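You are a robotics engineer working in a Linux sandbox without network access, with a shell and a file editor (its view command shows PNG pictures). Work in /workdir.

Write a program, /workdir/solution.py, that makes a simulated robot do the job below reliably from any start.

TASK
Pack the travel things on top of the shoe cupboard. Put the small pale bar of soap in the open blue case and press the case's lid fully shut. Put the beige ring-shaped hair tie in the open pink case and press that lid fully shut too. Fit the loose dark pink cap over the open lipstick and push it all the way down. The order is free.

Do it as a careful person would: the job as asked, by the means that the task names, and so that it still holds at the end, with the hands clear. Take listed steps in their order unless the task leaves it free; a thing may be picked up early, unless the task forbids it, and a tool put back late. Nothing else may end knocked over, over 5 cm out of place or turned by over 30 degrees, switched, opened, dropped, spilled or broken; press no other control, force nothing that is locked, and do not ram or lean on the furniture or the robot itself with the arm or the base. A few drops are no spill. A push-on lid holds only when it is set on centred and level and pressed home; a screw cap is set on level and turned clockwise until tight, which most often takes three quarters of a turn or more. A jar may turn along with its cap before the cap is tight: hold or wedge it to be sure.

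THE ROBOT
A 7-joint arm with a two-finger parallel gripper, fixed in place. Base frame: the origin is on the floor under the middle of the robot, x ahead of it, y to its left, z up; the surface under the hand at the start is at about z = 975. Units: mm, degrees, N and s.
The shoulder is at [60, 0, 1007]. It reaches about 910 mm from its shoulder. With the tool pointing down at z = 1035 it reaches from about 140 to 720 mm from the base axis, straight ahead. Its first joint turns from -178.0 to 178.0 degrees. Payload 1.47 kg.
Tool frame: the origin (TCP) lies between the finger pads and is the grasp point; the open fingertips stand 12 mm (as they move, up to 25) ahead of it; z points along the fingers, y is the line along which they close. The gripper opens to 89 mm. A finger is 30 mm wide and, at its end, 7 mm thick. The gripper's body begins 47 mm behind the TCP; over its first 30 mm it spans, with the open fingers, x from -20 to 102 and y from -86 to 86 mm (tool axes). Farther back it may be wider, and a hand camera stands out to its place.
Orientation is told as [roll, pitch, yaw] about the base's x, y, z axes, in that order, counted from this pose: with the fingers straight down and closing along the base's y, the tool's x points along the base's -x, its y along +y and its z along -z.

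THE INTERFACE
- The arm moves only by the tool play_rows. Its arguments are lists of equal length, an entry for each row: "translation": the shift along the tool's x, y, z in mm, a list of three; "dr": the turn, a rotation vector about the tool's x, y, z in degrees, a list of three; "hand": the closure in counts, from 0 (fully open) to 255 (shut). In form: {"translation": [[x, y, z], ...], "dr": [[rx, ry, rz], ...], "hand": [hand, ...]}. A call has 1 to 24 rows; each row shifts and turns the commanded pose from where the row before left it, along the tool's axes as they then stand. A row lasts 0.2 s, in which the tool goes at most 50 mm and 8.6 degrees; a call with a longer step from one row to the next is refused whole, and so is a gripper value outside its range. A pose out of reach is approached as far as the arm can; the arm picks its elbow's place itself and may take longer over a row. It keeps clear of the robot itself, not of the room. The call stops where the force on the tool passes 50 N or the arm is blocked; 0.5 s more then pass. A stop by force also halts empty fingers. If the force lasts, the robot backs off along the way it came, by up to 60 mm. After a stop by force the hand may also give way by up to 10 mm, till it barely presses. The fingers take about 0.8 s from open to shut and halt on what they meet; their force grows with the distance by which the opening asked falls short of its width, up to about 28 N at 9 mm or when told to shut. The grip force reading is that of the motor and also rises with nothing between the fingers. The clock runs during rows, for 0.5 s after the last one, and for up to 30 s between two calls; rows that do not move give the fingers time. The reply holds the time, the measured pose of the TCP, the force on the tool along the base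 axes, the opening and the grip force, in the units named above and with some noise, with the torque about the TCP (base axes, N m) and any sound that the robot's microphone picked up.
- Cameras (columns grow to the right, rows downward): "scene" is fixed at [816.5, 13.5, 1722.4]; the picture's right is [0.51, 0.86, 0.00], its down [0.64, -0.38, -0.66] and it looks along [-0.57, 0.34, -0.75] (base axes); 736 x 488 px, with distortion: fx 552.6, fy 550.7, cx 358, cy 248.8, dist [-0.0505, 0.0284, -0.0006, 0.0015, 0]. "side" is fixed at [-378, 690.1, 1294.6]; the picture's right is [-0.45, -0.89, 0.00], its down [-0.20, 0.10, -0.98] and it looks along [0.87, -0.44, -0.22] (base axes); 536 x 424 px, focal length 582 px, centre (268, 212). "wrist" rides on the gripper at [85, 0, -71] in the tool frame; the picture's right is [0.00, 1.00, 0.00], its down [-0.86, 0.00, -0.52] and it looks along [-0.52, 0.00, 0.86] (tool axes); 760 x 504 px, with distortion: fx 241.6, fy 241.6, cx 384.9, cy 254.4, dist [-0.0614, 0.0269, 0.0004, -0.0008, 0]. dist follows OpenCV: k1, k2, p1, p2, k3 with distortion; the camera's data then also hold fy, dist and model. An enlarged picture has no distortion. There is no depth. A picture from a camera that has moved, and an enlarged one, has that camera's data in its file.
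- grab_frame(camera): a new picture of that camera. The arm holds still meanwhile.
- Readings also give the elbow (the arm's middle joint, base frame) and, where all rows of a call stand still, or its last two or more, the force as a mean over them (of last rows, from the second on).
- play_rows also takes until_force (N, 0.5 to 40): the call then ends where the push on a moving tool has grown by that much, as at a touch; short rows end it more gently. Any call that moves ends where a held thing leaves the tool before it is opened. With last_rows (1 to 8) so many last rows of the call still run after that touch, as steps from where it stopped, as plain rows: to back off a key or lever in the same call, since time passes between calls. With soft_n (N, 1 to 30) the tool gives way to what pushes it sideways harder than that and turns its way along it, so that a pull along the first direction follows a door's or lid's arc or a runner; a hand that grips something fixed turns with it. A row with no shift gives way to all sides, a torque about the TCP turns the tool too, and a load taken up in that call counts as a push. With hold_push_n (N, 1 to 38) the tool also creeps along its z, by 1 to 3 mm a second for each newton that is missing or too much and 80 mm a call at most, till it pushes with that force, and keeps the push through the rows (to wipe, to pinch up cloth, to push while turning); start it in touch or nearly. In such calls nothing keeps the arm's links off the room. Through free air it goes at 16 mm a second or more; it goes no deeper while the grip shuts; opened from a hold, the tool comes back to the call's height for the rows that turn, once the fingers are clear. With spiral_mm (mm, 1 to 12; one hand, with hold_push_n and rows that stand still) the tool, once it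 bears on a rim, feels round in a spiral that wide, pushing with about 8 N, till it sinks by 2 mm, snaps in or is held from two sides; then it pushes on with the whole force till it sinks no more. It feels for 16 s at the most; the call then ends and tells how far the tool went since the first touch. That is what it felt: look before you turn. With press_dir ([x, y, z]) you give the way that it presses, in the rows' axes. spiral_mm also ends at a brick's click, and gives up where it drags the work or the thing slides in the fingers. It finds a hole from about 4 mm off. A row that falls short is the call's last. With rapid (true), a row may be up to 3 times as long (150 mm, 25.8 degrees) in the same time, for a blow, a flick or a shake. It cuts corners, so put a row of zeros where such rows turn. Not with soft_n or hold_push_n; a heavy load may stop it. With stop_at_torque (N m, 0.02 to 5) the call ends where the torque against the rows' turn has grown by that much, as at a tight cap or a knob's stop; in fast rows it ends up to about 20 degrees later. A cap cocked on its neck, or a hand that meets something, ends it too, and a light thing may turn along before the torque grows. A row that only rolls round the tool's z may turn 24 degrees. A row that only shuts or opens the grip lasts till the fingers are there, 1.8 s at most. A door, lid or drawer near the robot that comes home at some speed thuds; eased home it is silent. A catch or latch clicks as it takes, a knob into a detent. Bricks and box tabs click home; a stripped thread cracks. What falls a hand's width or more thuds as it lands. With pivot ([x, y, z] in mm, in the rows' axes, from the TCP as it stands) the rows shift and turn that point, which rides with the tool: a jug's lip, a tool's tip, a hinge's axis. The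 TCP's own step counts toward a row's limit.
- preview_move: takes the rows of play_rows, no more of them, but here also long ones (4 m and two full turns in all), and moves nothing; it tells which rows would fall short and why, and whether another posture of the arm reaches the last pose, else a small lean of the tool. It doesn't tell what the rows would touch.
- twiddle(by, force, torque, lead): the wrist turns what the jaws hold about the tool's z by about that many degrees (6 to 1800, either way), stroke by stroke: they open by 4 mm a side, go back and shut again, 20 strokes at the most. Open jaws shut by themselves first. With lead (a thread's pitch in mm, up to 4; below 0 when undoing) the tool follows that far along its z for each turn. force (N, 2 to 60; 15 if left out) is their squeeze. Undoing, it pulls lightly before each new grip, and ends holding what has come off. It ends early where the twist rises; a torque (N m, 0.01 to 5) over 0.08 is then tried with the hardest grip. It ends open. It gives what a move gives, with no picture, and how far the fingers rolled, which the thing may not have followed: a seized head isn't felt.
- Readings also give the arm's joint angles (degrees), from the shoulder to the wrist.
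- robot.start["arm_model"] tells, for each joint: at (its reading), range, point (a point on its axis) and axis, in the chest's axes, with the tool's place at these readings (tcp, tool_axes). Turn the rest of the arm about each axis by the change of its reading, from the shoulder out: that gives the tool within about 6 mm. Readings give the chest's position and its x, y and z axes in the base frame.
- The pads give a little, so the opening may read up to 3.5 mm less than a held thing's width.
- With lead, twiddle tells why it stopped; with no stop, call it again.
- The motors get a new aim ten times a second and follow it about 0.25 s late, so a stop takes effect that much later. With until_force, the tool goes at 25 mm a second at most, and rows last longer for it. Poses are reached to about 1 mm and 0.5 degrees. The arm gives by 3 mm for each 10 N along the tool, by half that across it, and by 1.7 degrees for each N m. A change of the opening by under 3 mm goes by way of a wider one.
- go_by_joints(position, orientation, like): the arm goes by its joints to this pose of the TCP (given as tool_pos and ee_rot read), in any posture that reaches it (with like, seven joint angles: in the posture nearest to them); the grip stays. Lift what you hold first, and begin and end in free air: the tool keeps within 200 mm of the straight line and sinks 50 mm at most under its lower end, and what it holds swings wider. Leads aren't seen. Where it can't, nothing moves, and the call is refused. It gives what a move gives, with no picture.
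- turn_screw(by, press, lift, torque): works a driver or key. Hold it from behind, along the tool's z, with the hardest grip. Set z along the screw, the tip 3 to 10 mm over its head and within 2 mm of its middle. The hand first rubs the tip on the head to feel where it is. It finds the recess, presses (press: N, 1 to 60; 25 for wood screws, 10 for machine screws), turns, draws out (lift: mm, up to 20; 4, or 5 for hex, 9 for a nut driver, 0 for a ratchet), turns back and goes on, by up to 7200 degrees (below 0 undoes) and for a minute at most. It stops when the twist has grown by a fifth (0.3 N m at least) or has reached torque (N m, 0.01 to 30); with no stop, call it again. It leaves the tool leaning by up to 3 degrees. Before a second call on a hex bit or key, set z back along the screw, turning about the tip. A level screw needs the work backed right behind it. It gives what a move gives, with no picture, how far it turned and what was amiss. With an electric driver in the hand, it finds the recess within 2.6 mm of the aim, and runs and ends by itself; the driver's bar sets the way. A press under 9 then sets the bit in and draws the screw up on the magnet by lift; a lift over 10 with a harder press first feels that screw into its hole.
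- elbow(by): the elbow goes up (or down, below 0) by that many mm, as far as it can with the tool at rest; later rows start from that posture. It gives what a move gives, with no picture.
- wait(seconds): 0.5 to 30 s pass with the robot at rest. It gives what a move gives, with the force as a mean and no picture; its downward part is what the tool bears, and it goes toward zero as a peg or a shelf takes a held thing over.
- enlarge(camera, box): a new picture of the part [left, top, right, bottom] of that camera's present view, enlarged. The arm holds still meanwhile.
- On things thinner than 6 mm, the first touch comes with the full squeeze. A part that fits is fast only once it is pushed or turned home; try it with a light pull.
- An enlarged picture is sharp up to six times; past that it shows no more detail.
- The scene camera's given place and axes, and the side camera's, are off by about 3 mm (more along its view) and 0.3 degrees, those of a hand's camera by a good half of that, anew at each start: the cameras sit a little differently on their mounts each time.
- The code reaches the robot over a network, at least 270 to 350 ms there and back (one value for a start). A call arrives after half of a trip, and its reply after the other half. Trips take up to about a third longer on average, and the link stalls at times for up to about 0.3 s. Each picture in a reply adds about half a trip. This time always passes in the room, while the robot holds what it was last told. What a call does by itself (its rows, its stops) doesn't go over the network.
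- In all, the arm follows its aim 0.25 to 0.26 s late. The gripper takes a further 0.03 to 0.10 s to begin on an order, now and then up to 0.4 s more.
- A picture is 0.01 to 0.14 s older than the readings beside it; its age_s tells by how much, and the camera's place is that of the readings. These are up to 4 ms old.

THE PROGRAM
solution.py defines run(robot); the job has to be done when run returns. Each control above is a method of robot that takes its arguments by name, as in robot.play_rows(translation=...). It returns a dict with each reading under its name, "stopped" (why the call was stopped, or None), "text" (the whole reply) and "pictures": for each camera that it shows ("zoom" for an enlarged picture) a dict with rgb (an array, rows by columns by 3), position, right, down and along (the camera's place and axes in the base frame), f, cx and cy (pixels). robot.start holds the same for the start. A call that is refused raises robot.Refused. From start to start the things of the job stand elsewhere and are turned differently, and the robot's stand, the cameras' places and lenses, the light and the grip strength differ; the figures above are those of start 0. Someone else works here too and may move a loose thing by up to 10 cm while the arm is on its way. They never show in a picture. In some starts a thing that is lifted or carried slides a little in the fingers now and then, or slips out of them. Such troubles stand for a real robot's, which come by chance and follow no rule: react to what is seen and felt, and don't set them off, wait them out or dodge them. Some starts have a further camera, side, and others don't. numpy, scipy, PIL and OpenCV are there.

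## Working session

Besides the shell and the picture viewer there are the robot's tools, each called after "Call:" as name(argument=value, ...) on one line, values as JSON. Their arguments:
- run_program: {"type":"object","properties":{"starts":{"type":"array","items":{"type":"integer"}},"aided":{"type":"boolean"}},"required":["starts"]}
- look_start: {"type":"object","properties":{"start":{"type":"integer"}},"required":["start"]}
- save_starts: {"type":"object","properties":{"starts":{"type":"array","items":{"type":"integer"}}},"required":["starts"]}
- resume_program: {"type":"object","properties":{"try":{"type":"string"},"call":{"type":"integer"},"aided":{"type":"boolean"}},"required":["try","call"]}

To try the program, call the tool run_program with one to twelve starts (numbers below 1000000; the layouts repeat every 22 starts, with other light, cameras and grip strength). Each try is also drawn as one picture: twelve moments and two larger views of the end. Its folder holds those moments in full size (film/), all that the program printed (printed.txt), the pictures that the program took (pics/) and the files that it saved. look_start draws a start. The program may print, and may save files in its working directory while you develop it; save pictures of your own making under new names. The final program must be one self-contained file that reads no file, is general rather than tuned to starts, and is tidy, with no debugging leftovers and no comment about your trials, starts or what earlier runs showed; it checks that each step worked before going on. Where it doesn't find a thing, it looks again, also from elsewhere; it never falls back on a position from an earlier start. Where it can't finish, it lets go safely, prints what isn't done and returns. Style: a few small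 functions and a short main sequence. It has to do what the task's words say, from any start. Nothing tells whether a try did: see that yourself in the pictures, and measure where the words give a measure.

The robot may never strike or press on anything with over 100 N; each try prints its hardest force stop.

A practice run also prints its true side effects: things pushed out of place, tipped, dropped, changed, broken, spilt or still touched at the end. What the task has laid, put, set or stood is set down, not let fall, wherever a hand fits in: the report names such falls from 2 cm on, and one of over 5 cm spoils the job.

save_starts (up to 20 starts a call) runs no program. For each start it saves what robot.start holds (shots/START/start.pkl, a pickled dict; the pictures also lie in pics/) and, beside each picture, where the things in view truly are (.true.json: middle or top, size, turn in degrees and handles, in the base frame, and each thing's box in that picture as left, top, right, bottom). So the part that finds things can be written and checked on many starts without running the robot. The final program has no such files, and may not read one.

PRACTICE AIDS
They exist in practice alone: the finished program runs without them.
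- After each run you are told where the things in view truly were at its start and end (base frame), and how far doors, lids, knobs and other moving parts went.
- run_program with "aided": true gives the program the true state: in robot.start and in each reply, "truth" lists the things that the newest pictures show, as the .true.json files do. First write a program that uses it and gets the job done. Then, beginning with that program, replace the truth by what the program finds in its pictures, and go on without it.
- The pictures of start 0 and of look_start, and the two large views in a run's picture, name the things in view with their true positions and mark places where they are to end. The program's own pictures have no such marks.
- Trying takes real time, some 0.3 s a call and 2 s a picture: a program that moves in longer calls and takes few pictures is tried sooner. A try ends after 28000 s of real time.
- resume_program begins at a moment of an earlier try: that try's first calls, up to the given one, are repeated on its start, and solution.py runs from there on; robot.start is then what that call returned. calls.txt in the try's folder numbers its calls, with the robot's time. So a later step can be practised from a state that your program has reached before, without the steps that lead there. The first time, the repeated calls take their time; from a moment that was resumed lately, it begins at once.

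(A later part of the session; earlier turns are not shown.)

```bash
cd /workdir; echo "### 9"; awk '$1>=44 && $1<=55' runs/014_start9/log.txt | cut -c1-150;  awk '$1>=70 && $1<=77' runs/014_start9/log.txt | cut -c1-150; awk '$1>=160 && $1<=215' runs/014_start9/log.txt | grep -v 'fit \(soap\|blue\|pink\)' | cut -c1-260; for s in 2 4 6 7 8; do grep -A12 'plan hair tie' runs/014_start$s/log.txt | grep -v fit | head -6 | cut -c1-120; done
```

```text
### 9
 44   93.6     . 14  [392.0, 527.4, 1140.3] F [1.2, -0.8, 0.4] g 61.70 0.00 j 47.90 -40.90
 45   94.8     . 2  [392.1, 527.0, 1140.0] F [-0.5, 0.3, 1.0] g 61.70 0.00 j 48.40 -40.90
 46   94.8   fit hair tie 1 0.68 [390.5, 524.4, 975.0, 242.3, 0.0] err 0.8 0
 47   97.0     . 1  [390.0, 523.6, 1141.4] F [-0.2, 0.5, 0.5] g 61.70 0.10 j 46.00 -40.80
 48  101.8     . 5 {'until_force': 4} [390.5, 523.9, 1040.7] F [0.2, 0.0, 0.2] g 61.70 0.10 j 62.50 -41.50
 49  103.0     . 2  [390.5, 523.9, 1040.9] F [0.0, 0.7, -0.2] g 61.70 0.20 j 62.50 -41.50
 50  103.0   fit hair tie 1 0.71 [390.4, 524.3, 975.0, 246.3, 0.0] err 0.8 0
 50  103.0 plan hair tie [390.5, 524.4, 999.2, 100.0, -0.0, 0.0] rel 42.22 0 45
 51  105.8     . 1 {'until_force': 3} [390.7, 524.0, 1006.7] F [0.2, 0.7, -0.3] g 61.70 0.10 j 69.60 -41.40
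 52  108.3     . 9 {'until_force': 2} [390.8, 524.4, 995.8] F [0.2, -0.1, 1.7] g 61.70 0.10 j 71.40 -41.40 !! stopped in row 8: the force on the tool 
 52  108.3   lowered -3.37
 53  109.3     . 1  [390.8, 524.3, 998.1] F [-0.3, -0.1, 0.1] g 61.70 0.00 j 71.20 -41.40
 54  111.5     . 5  [390.4, 524.2, 999.5] F [-0.9, -0.4, 3.1] g 36.40 14.70 j 70.50 -41.80
 55  113.6     . 5  [390.8, 524.3, 998.5] F [0.4, -0.4, 3.1] g 44.80 0.00 j 70.60 -41.80
 55  113.6 SETBACK pick the fingers missed the hair tie
 70  143.1     . 5 {'until_force': 4} [390.6, 524.2, 1040.9] F [-1.0, -0.3, 1.2] g 60.70 0.00 j 62.30 -44.70
 71  144.4     . 2  [390.8, 524.2, 1040.9] F [0.5, 0.9, 0.8] g 60.70 0.10 j 62.30 -44.70
 72  144.4   fit hair tie 1 0.71 [390.6, 524.8, 975.0, 273.2, 0.0] err 0.7 0
 72  144.4 plan hair tie [390.2, 524.6, 999.2, 100.0, -0.0, 0.0] rel 42.19 0 45
 73  147.2     . 1 {'until_force': 3} [389.6, 524.8, 1006.9] F [0.0, 0.5, 0.6] g 60.70 0.20 j 68.70 -44.80
 74  149.7     . 9 {'until_force': 2} [390.2, 524.7, 995.8] F [-0.2, -1.0, -0.1] g 60.70 0.00 j 70.70 -44.80 !! stopped in row 8: the force on the too
 74  149.7   lowered -3.37
 75  150.7     . 1  [390.0, 524.7, 997.9] F [-0.4, -0.5, 0.2] g 60.70 0.00 j 70.30 -44.80
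 76  152.9     . 5  [389.6, 524.6, 999.5] F [-1.4, -1.0, 3.4] g 36.40 15.40 j 70.10 -44.80
 77  155.0     . 5  [389.2, 524.7, 998.7] F [-0.5, 0.3, 3.0] g 45.10 0.10 j 70.50 -44.80
 77  155.0 SETBACK pick the fingers missed the hair tie
160  313.0   fit cap 1 0.70 [407.9, 467.4, 975.0, -126.3, 0.0] err 1.2 0
160  313.0 plan cap [408.3, 468.0, 1017.0, 50.0, 0.0, 0.0] rel -3.34 0 21
161  315.8     . 1 {'until_force': 3} [408.2, 468.4, 1024.0] F [0.1, 0.1, 0.2] g 36.70 0.00 j 78.60 -11.60
162  317.4     . 4 {'until_force': 2} [408.4, 468.3, 1017.0] F [-0.1, 0.2, 0.0] g 36.70 0.00 j 79.70 -11.70
162  317.4   lowered 0.00
163  319.7     . 5  [408.4, 468.2, 1016.9] F [-0.3, -0.2, 0.3] g 20.40 27.90 j 79.80 -11.70
163  319.7 == put_cap_on
164  322.3     . 8  [396.7, 392.4, 1140.7] F [-0.6, -0.4, 0.2] g 20.40 28.00 j 74.90 -14.00
165  323.6     . 2  [396.6, 392.5, 1140.6] F [-0.2, 0.4, 0.7] g 20.40 27.70 j 75.00 -14.00
166  323.6   inhand cap 0.48 shift [-0.3, -0.2, -0.0] true centre [-0.2, 0.6, 20.6] est [-0.5, -0.3, 11.5] tilt 0.00
166  323.6   fit lipstick 1 0.39 [397.0, 389.9, 975.0, 122.7, 0.0] err 2.1 0
166  323.6   fit lipstick 1 0.44 [395.5, 390.1, 975.0, 54.1, 90.0] err 2.4 0
166  323.6 SURVEY
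167  325.6     . 1  [396.6, 392.5, 1140.6] F [-0.7, 0.4, 0.5] g 20.40 27.60 j 75.00 -14.00
168  327.6     . 5  [261.3, 469.1, 1225.3] F [-0.4, 1.1, -1.2] g 20.40 28.10 j 79.40 25.00
169  328.8     . 2  [261.5, 469.0, 1225.0] F [0.3, 0.4, -0.2] g 20.40 28.10 j 79.40 24.90
171  331.2     . 5  [394.6, 337.1, 1225.3] F [-0.9, 0.7, -1.1] g 20.40 27.50 j 88.60 15.20
172  332.4     . 2  [394.9, 336.5, 1225.1] F [-0.9, -0.3, -0.8] g 20.40 28.20 j 88.60 15.20
174  335.1     . 5  [530.5, 200.7, 1225.3] F [0.4, -0.1, 0.2] g 20.40 27.80 j 78.80 -3.90
175  336.3     . 2  [530.2, 201.1, 1225.3] F [-0.2, -0.3, 0.2] g 20.40 27.60 j 78.80 -3.90
176  336.3   fit lipstick 3 0.41 [395.9, 391.6, 975.0, 107.4, 0.0] err 1.1 0
176  336.3   fit lipstick 3 0.20 [386.4, 400.2, 975.0, 319.5, 90.0] err 13.4 0
176  336.3   fit hair tie 3 0.77 [389.2, 525.4, 975.0, 48.4, 0.0] err 0.9 0
177  342.1     . 10  [396.3, 391.8, 1141.0] F [0.3, 0.1, 0.6] g 20.40 27.70 j 74.10 19.40
178  343.4     . 2  [396.6, 391.6, 1140.9] F [-0.2, 0.2, 0.6] g 20.40 27.90 j 74.10 19.40
179  343.4   inhand cap 0.53 shift [0.3, -0.1, 0.0] true centre [-0.1, -0.6, 20.9] est [-0.1, -0.4, 11.5] tilt 0.00
179  343.4   fit lipstick 1 0.46 [396.6, 390.3, 975.0, -19.0, 0.0] err 1.8 0
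179  343.4   fit lipstick 1 0.41 [395.1, 391.8, 975.0, 52.0, 90.0] err 1.9 0
180  345.4     . 1  [396.8, 390.4, 1140.6] F [0.3, 0.2, 0.2] g 20.40 28.00 j 74.50 16.70
181  348.2     . 5 {'until_force': 4} [396.2, 390.1, 1089.5] F [-0.1, -0.4, 0.3] g 20.40 28.40 j 86.30 17.20
182  349.5     . 2  [396.3, 390.1, 1089.5] F [0.7, 0.1, 0.2] g 20.40 28.40 j 86.30 17.20
183  349.5   fit lipstick 1 0.55 [395.6, 390.5, 975.0, -17.7, 0.0] err 2.1 0
183  349.5 plan lipstick [397.0, 390.2, 1046.9, 51.0, 0.0, 0.0] rel 1.85
184  351.3     . 2  [396.3, 390.1, 1089.5] F [-1.1, -0.5, -0.7] g 20.40 28.50 j 86.30 17.20
186  351.3   inhand cap 0.46 shift [-0.5, 0.5, -0.0] true centre [0.4, 0.5, 20.5] est [-0.7, 0.2, 11.5] tilt 0.00
186  351.3   fit lipstick 1 0.63 [396.6, 390.9, 975.0, -19.0, 0.0] err 1.2 0
186  351.3   fit sleeve 1 0.31 [396.9, 391.2, 975.0, -19.0, 0.0] err 0.8 0
186  351.3   offset [2.0, -0.7, -0.0]
187  353.8     . 1 {'until_force': 4} [397.5, 391.7, 1089.5] F [0.2, -0.4, -0.3] g 20.40 27.50 j 85.80 17.30
188  355.1     . 2  [397.3, 391.8, 1089.6] F [-0.1, 0.9, -0.9] g 20.40 28.30 j 85.80 17.30
190  355.1   inhand cap 0.45 shift [-0.0, -0.2, 0.0] true centre [0.6, 0.3, 20.6] est [-0.7, -0.0, 11.5] tilt 0.00
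190  355.1   fit lipstick 1 0.62 [396.5, 390.7, 975.0, -19.0, 0.0] err 1.4 0
190  355.1   fit sleeve 1 0.45 [396.7, 391.1, 975.0, -19.0, 0.0] err 1.0 0
190  355.1   offset [-0.2, -0.3, -0.0]
191  357.5     . 1 {'until_force': 4} [396.7, 392.2, 1089.5] F [-0.8, 0.6, -0.2] g 20.40 28.10 j 85.80 17.40
192  361.5     . 16 {'until_force': 2} [397.3, 392.1, 1051.1] F [0.5, -0.1, -0.1] g 20.40 27.70 j 92.80 18.40
193  365.4     . 4 {'hold_push_n': 15, 'spiral_mm': 3, 'press_dir': [-1.9864855913617824e-18, -0.0052359638314195805, 0.9999862922474269]} [397.4, 394.9, 1047.1] F [-0.1, -0.3, 0.8] g 20.40 27.60 j 91.80 18.70 !! the tool went since the first touch: [0.4, 1.9,
194  367.4     . 5  [397.4, 394.9, 1047.1] F [-0.5, 0.0, 0.0] g 28.70 0.10 j 91.80 18.70
195  369.2     . 5  [398.5, 394.5, 1140.1] F [-1.2, 0.4, -0.3] g 28.70 0.10 j 72.10 17.50
195  369.2 == pick hair tie
196  371.2     . 10  [393.9, 402.7, 1140.4] F [0.6, 0.6, 0.2] g 61.30 0.00 j 71.60 18.30 !! out of reach, approached as far as the arm can: row 2 (row 2: joint 1 at its end (1 is at the shoulder); short by 7.0 mm and 3.0 degrees)
197  372.4     . 2  [394.4, 402.3, 1140.2] F [0.1, -0.3, -0.3] g 61.30 0.10 j 71.60 18.30
198  372.4   TRUTH cap [398.0, 392.0, 1069.0, -133.0, 0.0] -> [397.0, 394.0, 1026.0, -133.0, 0.0]
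198  372.4   fit hair tie 1 0.80 [389.4, 524.9, 975.0, 147.2, 0.0] err 0.6 0
199  376.8     . 15  [394.4, 402.3, 1140.1] F [-0.4, -0.8, -0.6] g 61.30 0.10 j 71.60 18.30 !! out of reach, approached as far as the arm can: row 7 (row 7: joint 1 at its end (1 is at the shoulder); short by 14.0 mm and 6.0 degrees)
200  381.6     . 5 {'until_force': 4} [384.7, 400.2, 1040.3] F [0.2, -0.3, -0.5] g 61.30 0.10 j 88.10 21.40
201  382.8     . 2  [384.6, 400.2, 1040.4] F [0.1, -0.5, 0.4] g 61.30 0.00 j 88.10 21.40
202  382.8   fit hair tie 1 0.75 [388.7, 524.3, 975.0, 153.0, 0.0] err 1.5 0
202  382.8 plan hair tie [389.4, 524.9, 999.2, 100.0, -0.0, 0.0] rel 42.11 0 45
203  385.5     . 7 {'until_force': 3} [386.4, 430.4, 1033.9] F [0.2, 0.8, -0.1] g 61.30 0.10 j 83.90 12.90 !! out of reach, approached as far as the arm can: row 2 (row 2: joint 1 at its end (1 is at the shoulder); short by 7.0 mm and 2.0 degrees)
204  388.2     . 9 {'until_force': 2} [385.3, 429.5, 1016.4] F [0.4, 0.9, 0.6] g 61.30 0.00 j 86.90 13.60
204  388.2   lowered 17.23
204  388.2 SETBACK pick the fingers met something above the hair tie
205  389.4     . 7  [387.4, 428.1, 1046.7] F [1.2, 0.5, 0.4] g 61.30 0.10 j 81.90 12.90 !! out of reach, approached as far as the arm can: row 2 (row 2: joint 1 at its end (1 is at the shoulder); short by 31.0 mm and 0.0 degrees)
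205  389.4 SURVEY
206  392.1     . 9  [315.1, 459.5, 1126.9] F [-0.3, -0.2, 0.4] g 61.30 0.00 j 86.10 64.80 !! out of reach, approached as far as the arm can: row 9 (row 9: joint 1 at its end (1 is at the shoulder); short by 14.0 mm and 6.0 degrees)
207  393.3     . 2  [315.5, 459.4, 1126.8] F [0.0, 0.4, -0.3] g 61.30 0.00 j 86.10 64.70
208  393.3   TRUTH lipstick [397.0, 394.0, 1008.0, 142.0, 0.0] -> [360.0, 417.0, 985.0, 44.0, 90.0]
208  393.3   TRUTH cap [397.0, 394.0, 1026.0, -133.0, 0.0] -> [343.0, 425.0, 985.0, -117.0, 90.0]
209  395.7     . 5  [396.1, 335.0, 1226.0] F [0.0, -0.1, -0.3] g 61.30 0.00 j 86.90 27.30
210  397.0     . 2  [396.4, 335.2, 1225.7] F [0.0, -0.2, 0.4] g 61.30 0.10 j 86.70 27.40
212  399.4     . 5  [530.3, 203.3, 1225.1] F [-0.1, -0.6, 0.3] g 61.30 0.00 j 76.50 7.50
213  400.6     . 2  [529.7, 203.2, 1225.2] F [0.8, -0.9, -0.2] g 61.30 0.10 j 76.70 7.70
214  400.6   fit hair tie 3 0.81 [389.5, 525.5, 975.0, 158.2, 0.0] err 0.7 0
214  400.6 == pick hair tie
215  408.6     . 14  [389.0, 523.7, 1140.6] F [-0.5, -0.4, 0.5] g 61.30 0.10 j 45.30 -44.30
 94  194.6 plan hair tie [432.4, 299.7, 999.2, 120.0, -0.0, 0.0] rel 81.18 0 45
 95  197.5     . 1 {'until_force': 3} [432.9, 300.1, 1006.6] F [-0.4, 0.2, -0.2] g 60.50 0.10 j 109.80 -79.10
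 96  200.0     . 9 {'until_force': 2} [432.3, 299.4, 996.1] F [-0.1, -1.0, 0.3] g 60.50 0.30 j 111.40 -79.60 !! stopped 
 96  200.0   lowered -3.07
 97  201.0     . 1  [432.2, 299.5, 998.1] F [0.2, 0.3, 0.7] g 60.50 0.00 j 111.20 -79.70
 98  203.8     . 5  [432.4, 300.0, 999.6] F [-1.1, -1.0, 4.5] g 36.10 14.10 j 110.90 -79.70
 50  109.3 plan hair tie [528.0, 511.3, 1001.2, 200.0, 9.4, 3.4] rel 152.47 -10 45
 51  112.5     . 1 {'until_force': 3} [528.8, 511.3, 1009.8] F [0.6, 0.4, 0.1] g 60.40 0.10 j 52.50 -152.70
 52  114.9     . 9 {'until_force': 2} [529.3, 512.1, 998.2] F [-0.6, -0.2, 0.1] g 60.40 0.20 j 54.70 -152.50 !! stopped 
 52  114.9   lowered -3.05
 53  116.0     . 1  [529.1, 511.8, 999.3] F [0.2, -0.4, -0.2] g 60.40 0.10 j 54.50 -152.50
 54  118.3     . 5  [529.1, 511.8, 1001.6] F [-1.8, -0.1, 3.9] g 39.00 22.40 j 54.40 -152.60
 53  106.3 plan hair tie [385.9, 489.4, 999.2, 220.0, -0.0, -0.0] rel 163.66 0 45
 54  109.1     . 1 {'until_force': 3} [385.6, 489.1, 1007.5] F [0.1, 0.1, 0.3] g 60.70 0.10 j 80.40 -167.00
 55  111.5     . 9 {'until_force': 2} [386.7, 489.5, 996.0] F [0.5, 0.5, 0.7] g 60.70 0.30 j 82.00 -167.10 !! stopped in
 55  111.5   lowered -3.17
 56  112.5     . 1  [386.7, 489.3, 997.2] F [0.3, -0.1, 0.5] g 60.70 0.10 j 81.80 -167.00
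 57  114.7     . 5  [386.5, 489.7, 999.3] F [-1.5, 0.4, 3.0] g 38.40 19.40 j 81.90 -167.20
 49   99.4 plan hair tie [422.7, 490.6, 999.2, -100.0, -0.0, -0.0] rel -153.53 0 45
 50  102.5     . 1 {'until_force': 3} [421.8, 490.7, 1006.9] F [0.5, 0.1, -0.6] g 61.30 0.00 j 73.20 155.10
 51  105.0     . 9 {'until_force': 2} [423.0, 490.0, 995.9] F [0.3, -0.4, -0.5] g 61.30 0.10 j 74.90 155.00 !! stopped i
 51  105.0   lowered -3.27
 52  106.1     . 1  [422.9, 490.2, 998.2] F [0.2, 0.3, -0.3] g 61.30 0.00 j 74.60 155.00
 53  108.4     . 5  [423.4, 490.4, 999.4] F [0.5, -2.0, 3.0] g 38.80 21.30 j 73.90 155.00
 73  156.9 plan hair tie [465.7, 460.9, 999.2, 200.0, -0.0, -0.0] rel 151.35 0 45
 74  159.8     . 1 {'until_force': 3} [465.4, 460.8, 1007.3] F [-0.7, -0.7, -0.5] g 61.40 0.00 j 71.40 -151.60
 75  162.3     . 9 {'until_force': 2} [465.8, 461.6, 995.6] F [-0.6, -1.2, 0.5] g 61.40 0.30 j 72.80 -151.50 !! stopped 
 75  162.3   lowered -3.57
 76  163.4     . 1  [465.8, 461.9, 998.4] F [0.9, -0.3, 0.4] g 61.40 0.10 j 72.50 -151.50
 77  165.6     . 5  [466.6, 461.7, 999.2] F [1.5, -1.2, 2.9] g 38.30 24.50 j 71.90 -151.30
```

```bash
cd /workdir/dev; cat p1_geom.py p2_see.py
```

```text
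"""Pack the soap and the hair tie into their cases, shut the lids and cap the lipstick."""
import cv2
import numpy as np
from scipy.spatial.distance import cdist
from scipy.spatial.transform import Rotation

TOP = 975.0                              # height of the cupboard's top
TOP_DEPTH = 360.0
SHOULDER = np.array([60.0, 0.0, 1007.0])
UP = np.array([0.0, 0.0, 1.0])
CAMERA = np.array([85.0, 0.0, -71.0])    # the wrist camera's place on the tool
SOAP, TIE, CAP, LIPSTICK = "soap", "hair tie", "cap", "lipstick"
BLUE, PINK = CASES = "blue case", "pink case"
THINGS = (BLUE, PINK, CAP, LIPSTICK, SOAP, TIE)
RNG = np.random.default_rng(0)


class Setback(Exception):
    """A step did not work; the job looks again and starts that part anew."""


class NoRoom(Setback):
    """The hand does not fit in; that part of the job waits till later."""


# ---------------------------------------------------------------- geometry
# A thing's place is [x, y, z, yaw, tilt]. For a case, yaw is toward its front and tilt is the lid's
# angle; a cap or lipstick with a tilt of 90 lies on its side, with its foot toward yaw.
# A hand pose is [x, y, z, heading of the camera's side, lean toward x, lean toward y].

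def unit(angle):
    angle = np.radians(angle)
    return np.stack([np.cos(angle), np.sin(angle), 0 * angle], -1)


def wrap(angle):
    return (angle + 180) % 360 - 180


def azimuth(point):
    return np.degrees(np.arctan2(point[1] - SHOULDER[1], point[0] - SHOULDER[0]))


def ring(length, width, radius, z):
    """The outline of a level rectangle with rounded corners."""
    corners = np.repeat([[1, 1, 0], [-1, 1, 0], [-1, -1, 0], [1, -1, 0]], 5, 0)
    arcs = unit(np.add.outer([0, 90, 180, 270], np.linspace(0, 90, 5)).ravel())
    return corners * [length / 2 - radius, width / 2 - radius, 0] + radius * arcs + z * UP


def rounds(*levels):
    """Circles about the upright axis, each given as (radius, height)."""
    return np.vstack([r * unit(np.arange(0, 360, 18.0)) + z * UP for r, z in levels])


def box_corners(boxes):
    """The corners of boxes that are given as [low corner, high corner]."""
    return np.array(boxes, float)[:, np.array(list(np.ndindex(2, 2, 2))), [0, 1, 2]]


HINGE = np.array([-34.0, 0.0, 38.0])
PIVOTS = {BLUE: HINGE, PINK: HINGE, CAP: [5.25, 0, 15.75], LIPSTICK: [11.25, 0, 21.75]}
CASE_BODY = np.vstack([ring(64, 96, 13, 0), ring(68, 100, 15, 4), ring(68, 100, 15, 36)])
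CASE_LID = np.vstack([ring(68, 100, 15, 36), ring(68, 100, 15, 40)])
LID_FACE = np.mgrid[-24:25:12, -39:40:13, 38:39].reshape(3, -1).T
SOAP_BODY = np.vstack([ring(47, 26, 5, 0), ring(53, 32, 8, 5), ring(53, 32, 8, 13), ring(47, 26, 5, 18)])
# The convex parts of each thing: (colour, corners, kind).
SHAPES = {
    BLUE: [("blue", CASE_BODY, "solid"), ("blue", CASE_LID, "lid")],
    PINK: [("pink", CASE_BODY, "solid"), ("pink", CASE_LID, "lid")],
    SOAP: [("pale", SOAP_BODY, "solid")],
    TIE: [("beige", rounds((21.7, 1), (22.7, 3), (21.7, 5)), "solid"), ("beige", rounds((16.5, 3)), "hole")],
    CAP: [("plum", rounds((10.5, 0), (10.5, 39), (9.8, 40.8), (8, 41.8)), "solid")],
    LIPSTICK: [("red", rounds((6, 45.5), (6, 57), (2, 66)), "solid"),
               ("plum", rounds((10.8, 0), (10.8, 30)), "solid")],
    "sleeve": [("gold", rounds((7.8, 44.7), (7.8, 45.7)), "solid"), ("gold", rounds((6.2, 45.7)), "hole")],
    "open pads": [("black", pad, "solid") for pad in box_corners([[[-14, 44.4, -10], [14, 52.7, 28.3]],
                                                                  [[-14, -52.7, -10], [14, -44.4, 28.3]]])],
}
# A circle (radius, height) that lies within each thing whichever way it is turned.
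CORES = {BLUE: (25, 30), PINK: (25, 30), SOAP: (11, 12), TIE: (20, 4), CAP: (6, 25), LIPSTICK: (3, 52)}


def placed(name, places, parts=None):
    """The parts of a thing at each of many places: (colour, corners by place, kind)."""
    places, pivot = np.atleast_2d(places), PIVOTS.get(name, np.zeros(3))
    turn = Rotation.from_euler("z", -places[:, 3:4], degrees=True).as_matrix()
    tilt = Rotation.from_euler("y", places[:, 4:5], degrees=True).as_matrix()
    for colour, corners, kind in parts or SHAPES[name]:
        if kind == "lid" or name not in CASES:
            corners = (corners - pivot) @ tilt + pivot
        yield colour, corners @ turn + places[:, None, :3], kind


def on_axis(name, place, height):
    """The point of a thing that is that high over its foot when it stands."""
    return next(placed(name, place, [(None, height * UP[None], None)]))[1][0, 0]


def hand_pose(point, heading, pitch=0.0):
    """The pose whose fingers lean by pitch toward the camera's side."""
    heading = azimuth(point) + wrap(heading - azimuth(point))
    return np.array([*point, heading, *(pitch * unit(heading)[:2])])


def tool_axes(pose):
    level = np.column_stack([unit(pose[3]), unit(pose[3] - 90), -UP])
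    return Rotation.from_rotvec([pose[5], -pose[4], 0], degrees=True).as_matrix() @ level


def fingertip(gap):
    """How far the fingertips stand ahead of the TCP."""
    return np.sqrt(55 ** 2 - max(gap / 2 - 9, 0) ** 2) - 30


def hand_boxes(gap):
    """The hand as boxes [low corner, high corner] in tool axes: pads first, camera and wrist last."""
    tip, side = fingertip(gap), gap / 2
    finger = [[[-15, side, tip - 40], [15, side + 7, tip]], [[-9, side, tip - 42], [9, side + 13.5, tip - 9]],
              [[-15, side, -60], [15, side + 17, tip - 40]], [[-15, side, -60], [15, side + 27, tip - 50]],
              [[-15, 0, -75], [15, min(side + 48, 86), min(tip - 60, -40)]]]
    boxes = [b for low, high in finger
             for b in ([low, high], [[low[0], -high[1], low[2]], [high[0], -low[1], high[2]]])]
    boxes += [[[-24, -52, -80], [24, 52, -46]], [[-38, -52, -180], [38, 52, -80]],
              [[-56, -25, -118], [-28, 25, -81]], [[35, -6, -126], [85, 6, -86]],
              [[76, -14, -98], [111, 14, -64]], [[-54, -54, -300], [54, 54, -180]]]
    return np.array(boxes, float)


def stretch(pose):
    """How far the arm's wrist is from the shoulder; the arm is straight at 649."""
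    fingers = tool_axes(pose)[:, 2]
    flange = pose[:3] - 247 * fingers - SHOULDER
    return np.hypot(flange @ fingers, np.linalg.norm(np.cross(flange, fingers)) - 76)


def within_reach(pose):
    """The pose, leant outward as far as the arm needs it."""
    pose = pose.copy()
    while stretch(pose) > 638 and np.hypot(*pose[4:]) < 45:
        pose[4:] += 2 * unit(azimuth(pose))[:2]
    return pose


def shifted(pose, shift):
    return np.array([*(pose[:3] + shift), *pose[3:]])


def raised(pose, height):
    return shifted(pose, (height - pose[2]) * UP)


def carried(points, start, end):
    """Where points that ride with the hand get to when it goes from one pose to another."""
    return (points - start[:3]) @ tool_axes(start) @ tool_axes(end).T + end[:3]


def pose_of(position, axes, heading):
    """The hand pose with these tool axes whose heading is nearest to the given one."""
    outward = axes[:2, 2]
    lean = outward / max(np.hypot(*outward), 1e-9) * np.degrees(np.arcsin(np.hypot(*outward)))
    ahead = Rotation.from_rotvec([-lean[1], lean[0], 0], degrees=True).apply(axes[:, 0])
    return np.array([*position, heading + wrap(np.degrees(np.arctan2(ahead[1], ahead[0])) - heading), *lean])


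# ---------------------------------------------------------------- seeing
# A colour is three ranges: redness, tint (which is 0 on the wood and in its glare) and lightness.
COLOURS = {
    "wood": ((0.2, 0.9), (-0.09, 0.09), (0, 9)),
    "blue": ((-1.0, -0.14), (-0.1, 0.3), (3.5, 9)),
    "pink": ((0.1, 0.58), (0.06, 0.28), (3.5, 9)),
    "pale": ((-0.25, 0.02), (-0.3, 0.0), (4.2, 9)),
    "beige": ((0.0, 0.3), (-0.4, -0.06), (3.4, 9)),
    "plum": ((0.35, 1.02), (0.27, 1.2), (0, 9)),
    "red": ((0.95, 2.0), (0.25, 0.8), (0, 9)),
    "gold": ((0.0, 0.6), (-0.9, -0.12), (4.0, 9)),
    "black": ((-0.3, 0.25), (-0.3, 0.2), (0, 4.1)),
}


def chroma(logs):
    """Redness, tint and lightness from the logarithms of red, green and blue."""
    redness = logs[..., 0] - logs[..., 1]
    return redness, logs[..., 2] - logs[..., 1] + 0.36 * redness - 0.08, logs[..., 1]


def white_point(pictures):
    """A camera's colour cast, from the bright greys and the wood that its pictures show."""
    pixels = np.vstack([cv2.blur(p["rgb"], (3, 3))[::4, ::4].reshape(-1, 3) for p in pictures]).astype(float)
    pixels = pixels[pixels.max(1) < 245]
    bright = pixels[pixels.sum(1) > np.median(pixels.sum(1))]
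    white = np.ones(3)
    for _ in range(3):
        white = np.median(bright[(bright / white).min(1) > 0.65 * (bright / white).max(1)], 0)
        white /= white.mean()
    redness, tint, _ = chroma(np.log(pixels / white + 5))
    white[2] *= np.exp(np.median(tint[(redness > 0.3) & (redness < 0.7)]))
    return white


class View:
    """A picture with its camera; hidden lists convex things, by their corners, that block the view."""

    def __init__(self, picture, white, hidden=()):
        self.cam = picture
        self.eye = np.array(picture["position"])
        self.logs = np.log(cv2.GaussianBlur(picture["rgb"].astype(np.float32), (0, 0), 0.8) / white + 5)
        self.logs = self.logs.astype(np.float32)
        self.free = np.ones(self.logs.shape[:2], np.float32)
        for corners in hidden:
            hull = cv2.convexHull(self.project(corners).astype(np.float32))
            cv2.fillConvexPoly(self.free, hull.round().astype(np.int32), 0)
        self.free = cv2.erode(self.free, np.ones((7, 7)))
        self.maps = {}

    def project(self, points):
        cam, rays = self.cam, points - self.eye
        depth = np.maximum(rays @ cam["along"], 1.0)
        x, y = (np.clip(rays @ cam[axis] / depth, -2.5, 2.5) for axis in ("right", "down"))
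        if cam.get("dist") is not None:
            k1, k2, p1, p2, k3 = cam["dist"]
            r = np.minimum(x * x + y * y, 1.3 * (cam["cx"] ** 2 + cam["cy"] ** 2) / cam["f"] ** 2)
            gain = 1 + r * (k1 + r * (k2 + r * k3))
            x, y = x * gain + 2 * p1 * x * y + p2 * (r + 2 * x * x), y * gain + p1 * (r + 2 * y * y) + 2 * p2 * x * y
        return np.stack([cam["f"] * x + cam["cx"], cam.get("fy", cam["f"]) * y + cam["cy"]], -1)

    def likeness(self, colour):
        """For each pixel, from 0 to 1, how well it has that colour."""
        if colour not in self.maps:
            inside = [np.clip(np.minimum(value - low, high - value) / soft + 0.5, 0, 1)
                      for value, (low, high), soft in zip(chroma(self.logs), COLOURS[colour], (0.08, 0.06, 0.4))]
            self.maps[colour] = np.prod(inside, 0) * self.free
        return self.maps[colour]

    def contrast(self, colour, corners, kind, blur):
        """How sharply the outlines of a convex part bound its colour: summed, length in view, whole length."""
        flat = self.project(corners).astype(np.float32)
        extreme = (flat @ unit(np.arange(0, 360, 15.0))[:, :2].T.astype(np.float32)).argmax(1)
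        hull = np.take_along_axis(flat, extreme[..., None], 1)
        sides = np.roll(hull, -1, 1) - hull
        spots = (hull[:, :, None] + sides[:, :, None] * np.float32([[1 / 6], [0.5], [5 / 6]])).reshape(len(hull), -1, 2)
        sides = np.repeat(sides, 3, 1)
        lengths = np.hypot(sides[..., 0], sides[..., 1]) + 1e-6
        pixels = max(1.0, blur * self.cam["f"] / np.linalg.norm(corners[0, 0] - self.eye))
        out = sides[..., ::-1] * np.float32([1, -1]) * ((-pixels if kind == "hole" else pixels) / lengths)[..., None]
        step = np.linalg.norm(sample(self.logs, spots - out) - sample(self.logs, spots + out), axis=-1)
        inner, outer = (sample(self.likeness(colour), spots + k * out) for k in (-1.5, 1.5))
        seen = lengths * sample(self.free, spots - out) * sample(self.free, spots + out)
        return (seen * inner * (1 - 0.7 * outer) * step / (step + 0.25)).sum(1), seen.sum(1), lengths.sum(1)


def sample(image, spots):
    return cv2.remap(image, spots.astype(np.float32), None, cv2.INTER_LINEAR)


def support(name, places, views, blur):
    """For each place: how well the views show the thing there, and what share of it is in view."""
    parts = [sum(np.array(view.contrast(*part, blur)) for view in views) for part in placed(name, places)]
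    shown, seen, whole = np.stack([parts[0], sum(parts)], 1)
    return np.sqrt(np.prod(shown / (0.8 * seen + 0.2 * whole), 0)), seen[1] / whole[1]


def fit(name, seeds, spread, views, finest=0.6):
    """Breed the best place from the seeds, in ever finer steps; return it with its support."""
    best, size = np.atleast_2d(seeds), spread[0]
    while size > finest / 8:
        trials = best[RNG.integers(len(best), size=max(160, 4 * len(best)))]
        trials = trials + RNG.normal(size=trials.shape) * spread * size / spread[0]
        trials = np.vstack([best, trials])
        scores = support(name, trials, views, np.clip(0.7 * size, finest, 2 if name == TIE else 5))[0]
        best = trials[np.argsort(-scores)[:max(10, len(best) // 3)]]
        size *= 0.78
    return best[0], support(name, best[:1], views, 2.5 * finest)[0][0]


def search(name, views, cells, allowed, guess):
    """Look for a thing near a guess, and on the allowed cells of a grid where its colour stands out."""
    radius, height = (5, 10) if guess[4] == 90 else CORES[name]
    like = seen = 0
    for view in views:
        for offset in rounds((radius, height))[::3]:
            spots = view.project(cells + offset)
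            like, seen = like + sample(view.likeness(SHAPES[name][0][0]), spots), seen + sample(view.free, spots)
    like /= seen + 4
    standing_out = like - cv2.blur(like, (10 + radius, 10 + radius))
    cells = cells[allowed][np.argsort(-standing_out[allowed])[:200]]
    seeds = np.column_stack([cells, RNG.uniform(0, 360, len(cells)), np.full(len(cells), guess[4])])
    return fit(name, np.vstack([seeds, guess]), [6, 6, 0, 25, 0], views)
```

```bash
cd /workdir/dev; cat p3_top.py p4_arm.py p5_scene.py
```

```text
def grid(along, first, second, step):
    """Cells on the plane of the top, over two ranges from the shoulder: along a direction and to its right."""
    a, b = np.meshgrid(np.arange(*first, step), np.arange(*second, step))
    return np.multiply.outer(a, unit(along)) + np.multiply.outer(b, unit(along - 90)) + [*SHOULDER[:2], TOP]


def woodiness(views, cells):
    """For each cell: how many of the views show wood there, and how many show it at all."""
    spots = [view.project(cells) for view in views]
    return (sum(sample(view.likeness("wood"), s) for view, s in zip(views, spots)),
            sum(sample(view.free, s) for view, s in zip(views, spots)))


class Top:
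    """The cupboard's top: the direction of the wall behind it, and its edges measured from the shoulder."""

    def __init__(self, views):
        cells = grid(0.0, (-850, 850), (-850, 850), 6.0)
        woody, seen = woodiness(views, cells)
        is_wood = (woody > 0.55 * seen + 0.1) & (np.linalg.norm(cells - SHOULDER, axis=2) < 850)
        wood, weights = cells[is_wood] - SHOULDER, woody[is_wood] ** 2
        strip = np.concatenate([[-1] * 6, [1] * 6, [0.2] * (int(TOP_DEPTH / 5) - 12), [1] * 6, [-1] * 6])
        angles, marks = np.arange(-180, 180, 1.0), np.arange(170, 900, 5)
        votes = np.array([np.convolve(np.histogram(wood @ unit(a), marks, weights=weights)[0], strip, "valid")
                          for a in angles])
        turn, shift = np.unravel_index(votes.argmax(), votes.shape)
        self.facing, self.front = angles[turn], marks[shift + 6]
        self.out, self.right = unit(self.facing), unit(self.facing - 90)
        self.back = self.front + TOP_DEPTH
        on_top = np.abs(wood @ self.out - self.front - TOP_DEPTH / 2) < TOP_DEPTH / 2
        counts, marks = np.histogram(wood[on_top] @ self.right, np.arange(-900, 900, 12))
        self.ends = marks[np.flatnonzero(counts > 0.4 * counts.max())[[0, -1]]] + [0, 12]
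        self.cells = grid(self.facing, (self.front + 10, self.back - 10), self.ends, 4.0)


# ---------------------------------------------------------------- the arm

class Arm:
    """Moves through hand poses, and remembers what the fingers hold and what was heard."""

    def __init__(self, robot):
        self.robot, self.reading = robot, robot.start
        self.aim = self.measured(azimuth(robot.start["tool_pos"]) - robot.start["joint angles"][6])
        self.opening = 89.0
        self.load = None
        self.heard = ""

    def measured(self, heading=None):
        axes = Rotation.from_euler("xyz", self.reading["ee_rot"], degrees=True).as_matrix() * [-1, 1, -1]
        return pose_of(self.reading["tool_pos"], axes, self.aim[3] if heading is None else heading)

    @property
    def gap(self):
        return self.reading["finger_gap"]

    def move(self, *goals, step=40.0, rest=0, **options):
        """Go through the goals in steps of that many mm, then rest for some rows. True if stopped on the way."""
        poses = [self.aim]
        for goal in goals:
            way = goal - poses[-1]
            rows = int(np.ceil(max(np.linalg.norm(way[:3]) / step, np.linalg.norm(way[3:]) / 7)))
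            poses += list(np.linspace(poses[-1], goal, rows + 1)[1:])
        poses += [poses[-1]] * rest
        counts = int(np.interp(self.opening, [0, 18.9, 36.7, 54, 68.1, 88.7], [255, 200, 150, 100, 60, 0]))
        for first in range(0, len(poses) - 1, 24):
            part = poses[first:first + 25]
            axes = [tool_axes(pose) for pose in part]
            self.reading = self.robot.play_rows(
                translation=[((b - a)[:3] @ turn).tolist() for a, b, turn in zip(part, part[1:], axes)],
                dr=[Rotation.from_matrix(a.T @ b).as_rotvec(degrees=True).tolist() for a, b in zip(axes, axes[1:])],
                hand=[counts] * (len(part) - 1), **options)
            self.heard += " ".join(line for line in self.reading["text"].splitlines() if line.startswith("heard"))
            self.aim = part[-1]
            if self.reading["stopped"] or "hold_push_n" in options:
                self.aim = self.measured(azimuth(self.reading["tool_pos"]) - self.reading["joint angles"][6])
            if self.load and (self.gap < self.opening + 4 or "left the tool" in self.reading["text"]):
                name = self.load.name
                self.let_go()
                raise Setback(f"the {name} slipped out of the fingers")
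            if self.reading["stopped"]:
                return True
        return False

    def go(self, *goals, **options):
        """A move through free air."""
        if self.move(*goals, **options):
            raise Setback(f"the arm was stopped: {self.reading['stopped']}")

    def settle(self):
        """Let the arm come to rest, and count further moves from where it then is."""
        self.go(rest=2)
        self.aim = self.measured()

    def fingers(self, opening):
        self.opening = opening
        self.move(rest=5)

    def let_go(self):
        self.load = None
        self.fingers(self.gap + 8)


class Load:
    """A held thing: its place while the hand was at the pose where it took it."""

    def __init__(self, name, place, pose, pitch, width):
        self.name, self.place, self.pose, self.pitch, self.width = name, place, pose, pitch, width

    def corners(self, pose):
        return carried(np.vstack([part[1][0] for part in placed(self.name, self.place)]), self.pose, pose)

    def pose_for(self, foot, heading, pitch):
        """The hand pose that has the thing's middle over a spot and its lowest point at that spot's height."""
        pose = hand_pose(foot, heading, pitch)
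        corners = self.corners(pose)
        return shifted(pose, foot - [*corners.mean(0)[:2], corners[:, 2].min()])


# ---------------------------------------------------------------- what is where
ENOUGH = {BLUE: 0.2, PINK: 0.2, SOAP: 0.32, TIE: 0.32, CAP: 0.38, LIPSTICK: 0.12}    # support of a true find


def nearest(poses, gap, points, load=None):
    """The least distance from the hand and its load, at any of these poses, to any of the points."""
    boxes, least = hand_boxes(gap), 1e6
    if load:
        local = (load.corners(load.pose) - load.pose[:3]) @ tool_axes(load.pose)
        boxes = np.vstack([boxes, [[local.min(0), local.max(0)]]])
    points = points[np.linalg.norm(points[:, :2] - poses[0][:2], axis=1) < 170 + 2 * np.hypot(*poses[0][4:])]
    for pose in poses:
        local = ((points - pose[:3]) @ tool_axes(pose))[:, None]
        least = (np.maximum(np.maximum(boxes[:, 0] - local, local - boxes[:, 1]), 0) ** 2).sum(2).min(initial=least)
    return np.sqrt(least)


class Scene:
    """Where the things stand, kept up to date from the wrist camera."""

    def __init__(self, arm):
        self.arm, self.places, self.stowed = arm, {}, set()
        self.least_room, self.stale = 8.0, False
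        pictures = [arm.robot.start["pictures"][camera] for camera in ("wrist", "scene")]
        hand = box_corners(hand_boxes(arm.gap)[:11]) @ tool_axes(arm.aim).T + arm.aim[:3]
        self.top = Top([View(picture, white_point([picture]), hidden) for picture, hidden in zip(pictures, (hand, ()))])
        pictures = self.sweep(-40, 30)
        self.white, self.mount = white_point(pictures), CAMERA
        on_tool = [View(self.taken_at(np.zeros(6), picture), self.white) for picture in pictures]
        self.mount = CAMERA - fit("open pads", np.zeros((30, 5)), [3, 3, 3, 0, 0], on_tool, 0.4)[0][:3] * [1, -1, -1]
        views = [self.view(picture) for picture in pictures]
        self.top = Top(views)
        if not all([self.find(name, views) for name in THINGS]):
            self.survey()
        self.clutter = self.find_clutter(pictures)

    def picture(self):
        self.arm.settle()
        return {**self.arm.robot.grab_frame(camera="wrist")["pictures"]["wrist"], "pose": self.arm.aim}

    def close_up(self, point, half_height):
        """An enlarged picture round a point; half_height is in pixels of the plain one."""
        picture, half = self.picture(), half_height * np.array([1.5, 1])
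        middle = np.clip(self.view(picture).project(point), half, picture["rgb"].shape[1::-1] - half)
        reply = self.arm.robot.enlarge(camera="wrist", box=[int(edge) for edge in (*(middle - half), *(middle + half))])
        return {**reply["pictures"]["zoom"], "pose": picture["pose"]}

    def sweep(self, depth, lean):
        """Three pictures along the top, from that far behind its front edge."""
        top, pictures = self.top, []
        for side in (-190, 0, 190):
            point = SHOULDER + (top.front + depth) * top.out + side * top.right
            self.arm.go(within_reach(raised(hand_pose(point, top.facing, lean), 1225)))
            pictures.append(self.picture())
        return pictures

    def taken_at(self, pose, picture):
        """The picture, with its camera where it rides on the hand at that pose."""
        turn = tool_axes(pose) @ tool_axes(picture["pose"]).T
        axes = {axis: turn @ picture[axis] for axis in ("right", "down", "along")}
        return {**picture, **axes, "position": pose[:3] + tool_axes(pose) @ self.mount}

    def view(self, picture, hidden=()):
        """The view of a wrist picture, with the hand and its load masked."""
        pose = picture["pose"]
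        hidden = [*hidden, *(box_corners(hand_boxes(self.arm.gap)[:11]) @ tool_axes(pose).T + pose[:3])]
        if self.arm.load:
            hidden.append(self.arm.load.corners(pose))
        return View(self.taken_at(pose, picture), self.white, hidden)

    def loose(self):
        """The things that stand on the top by themselves."""
        return [name for name in THINGS if name not in self.stowed and not (self.arm.load and self.arm.load.name == name)]

    def find(self, name, views, radius=np.inf):
        """Find a thing anew within that radius of its last place. True if the views show it."""
        cells = self.top.cells
        guess = self.places.get(name, np.array([*cells[0, 0], 0, 100 if name in CASES else 0]))
        allowed = (np.linalg.norm(cells - guess[:3], axis=2) < radius) & (np.linalg.norm(cells - SHOULDER, axis=2) < 800)
        tilts = (0, 90) if name in (CAP, LIPSTICK) else [guess[4]]
        place, score = max((search(name, views, cells, allowed, [*guess[:4], tilt]) for tilt in tilts),
                           key=lambda found: found[1] + 0.04 * (found[0][4] == guess[4]))
        if name == CAP:                  # its outline does not tell its ends apart
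            place[3] = guess[3] + wrap(2 * (place[3] - guess[3])) / 2
        found = score >= ENOUGH[name] * (0.7 if np.linalg.norm((place - guess)[[0, 1, 4]]) < 6 else 1)
        if found:
            self.places[name] = place
        return found

    def survey(self):
        """Look over the whole top, and from other sides while something is missing."""
        missing = self.loose()
        for depth, lean in (130, 17), (-40, 30), (190, -5):
            self.arm.go(*self.way_out())
            views = [self.view(picture) for picture in self.sweep(depth, lean)]
            missing = [name for name in missing if not self.find(name, views)]
            if LIPSTICK in missing and LIPSTICK in self.places and self.wears_cap(views):
                self.stowed |= {CAP, LIPSTICK}
            missing = [name for name in missing if name not in self.stowed]
            if not missing:
                break
        self.places = {name: place for name, place in self.places.items() if name not in missing}
        self.stale = False

    def wears_cap(self, views):
        place, score = fit(CAP, np.tile(shifted(self.places[LIPSTICK], 37 * UP), (40, 1)), [3, 3, 6, 0, 0], views)
        return score > ENOUGH[CAP] and place[2] > TOP + 22

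    def find_clutter(self, pictures):
        """Points round whatever else stands on the top, such as shoes."""
        things = [corners[0] for name in self.places for _, corners, _ in placed(name, self.places[name])]
        woody, seen = woodiness([self.view(picture, things) for picture in pictures], self.top.cells)
        taken = cv2.morphologyEx(((seen > 0.9) & (woody < 0.5)).astype(np.uint8), cv2.MORPH_CLOSE, np.ones((2, 2)))
        taken = cv2.morphologyEx(taken, cv2.MORPH_OPEN, cv2.getStructuringElement(cv2.MORPH_ELLIPSE, (11, 11)))
        return np.vstack([self.top.cells[::2, ::2][taken[::2, ::2] > 0] + height * UP for height in (35, 70)])

    def place(self, name):
        if name not in self.places:
            raise Setback(f"the {name} is nowhere to be seen")
        return self.places[name]

    def look(self, name):
        """Find this thing and its neighbours anew from here. True if all are about where they were."""
        before, picture = dict(self.places), self.picture()
        views = [self.view(picture)]
        if self.arm.load:
            self.look_at_load(picture)
        if not self.find(name, views, 130) or self.places[name][4] != before[name][4]:
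            self.places = before
            self.survey()
            return False
        for other in set(self.loose()) & set(before) - {name}:
            score, in_view = support(other, before[other], views, 2.5)
            if np.linalg.norm((before[other] - before[name])[:2]) < 220 and in_view > 0.7 and score < ENOUGH[other]:
                self.find(other, views, 130)
        return all(np.linalg.norm((self.places[other] - place)[:2]) < 8 for other, place in before.items())

    def still_there(self, name):
        """Whether a look from close by shows the thing where it was."""
        place, score = fit(name, self.places[name], [4, 4, 0, 3, 0], [self.view(self.picture())])
        return score > 0.6 * ENOUGH[name] and np.linalg.norm((place - self.places[name])[:2]) < 6

    def look_at_load(self, picture):
        """Find anew how the held thing sits in the fingers."""
        load = self.arm.load
        place, score = fit(load.name, load.place, [3, 3, 0, 0, 0], [View(self.taken_at(load.pose, picture), self.white)], 0.3)
        if score > 0.2:
            load.place = place

    # ------------------------------------------------------------ room for the hand

    def edges(self, name):
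        """Points along the edges of a thing, and over a case's lid."""
        parts = SHAPES[name]
        if name in CASES:
            parts = [(None, np.linspace(corners, np.roll(corners, 1, 0), 9)[1:].reshape(-1, 3), kind)
                     for _, corners, kind in parts] + [(None, LID_FACE, "lid")]
        return np.vstack([corners[0] for _, corners, _ in placed(name, self.places[name], parts)])

    def obstacles(self, *left_out):
        held = self.arm.load and self.arm.load.name
        return np.vstack([self.clutter, *(self.edges(name) for name in self.places if name not in (held, *left_out))])

    def hover(self):
        """The height at which the hand and its load pass over everything."""
        return self.obstacles()[:, 2].max() + 60

    def clearance(self, poses, gap, points, load=None):
        """The least room at any of these poses: to the points, the wall, the top and whatever stands past its ends."""
        corners, top = box_corners(hand_boxes(gap)), self.top
        hand = np.array([corners @ tool_axes(pose).T + pose[:3] - SHOULDER for pose in poses])
        return min(nearest(poses, gap, points, load), top.back - 2 - (hand @ top.out).max(),
                   top.ends[1] + 125 - (hand @ top.right).max(), hand[:, 10:, :, 2].min() + SHOULDER[2] - TOP)

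    def sight(self, poses, name, points):
        """The room round the camera's lines of sight to a thing; a blocked view counts as little room."""
        eyes = [pose[:3] + tool_axes(pose) @ CAMERA for pose in poses[1:]]
        return max(cdist(np.linspace(eyes, self.places[name][:3] + 10 * UP, 20).reshape(-1, 3), points).min() - 8, 4.5)

    def column(self, pose):
        """The way from a pose straight up to the hover height."""
        return [within_reach(raised(pose, z)) for z in np.linspace(pose[2], max(pose[2], self.hover()), 6)]

    def off_the_wall(self, pose):
        """The pose, drawn back so that the camera can swing round."""
        excess = max((pose[:3] - SHOULDER) @ self.top.out - self.top.back + 150, 0)
        return within_reach(np.array([*(pose[:3] - excess * self.top.out), pose[3], 0, 0]))

    def way_out(self):
        way = self.column(self.arm.aim)[1:]
        return [*way, self.off_the_wall(way[-1])]

    def travel(self, pose):
        """Go to the hover height over a pose."""
        over = self.column(pose)[-1]
        if np.abs(np.delete(over - self.arm.aim, 2)).max() > 15:
            self.arm.go(*self.way_out(), self.off_the_wall(over), over)
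        else:
            self.arm.go(over)
```

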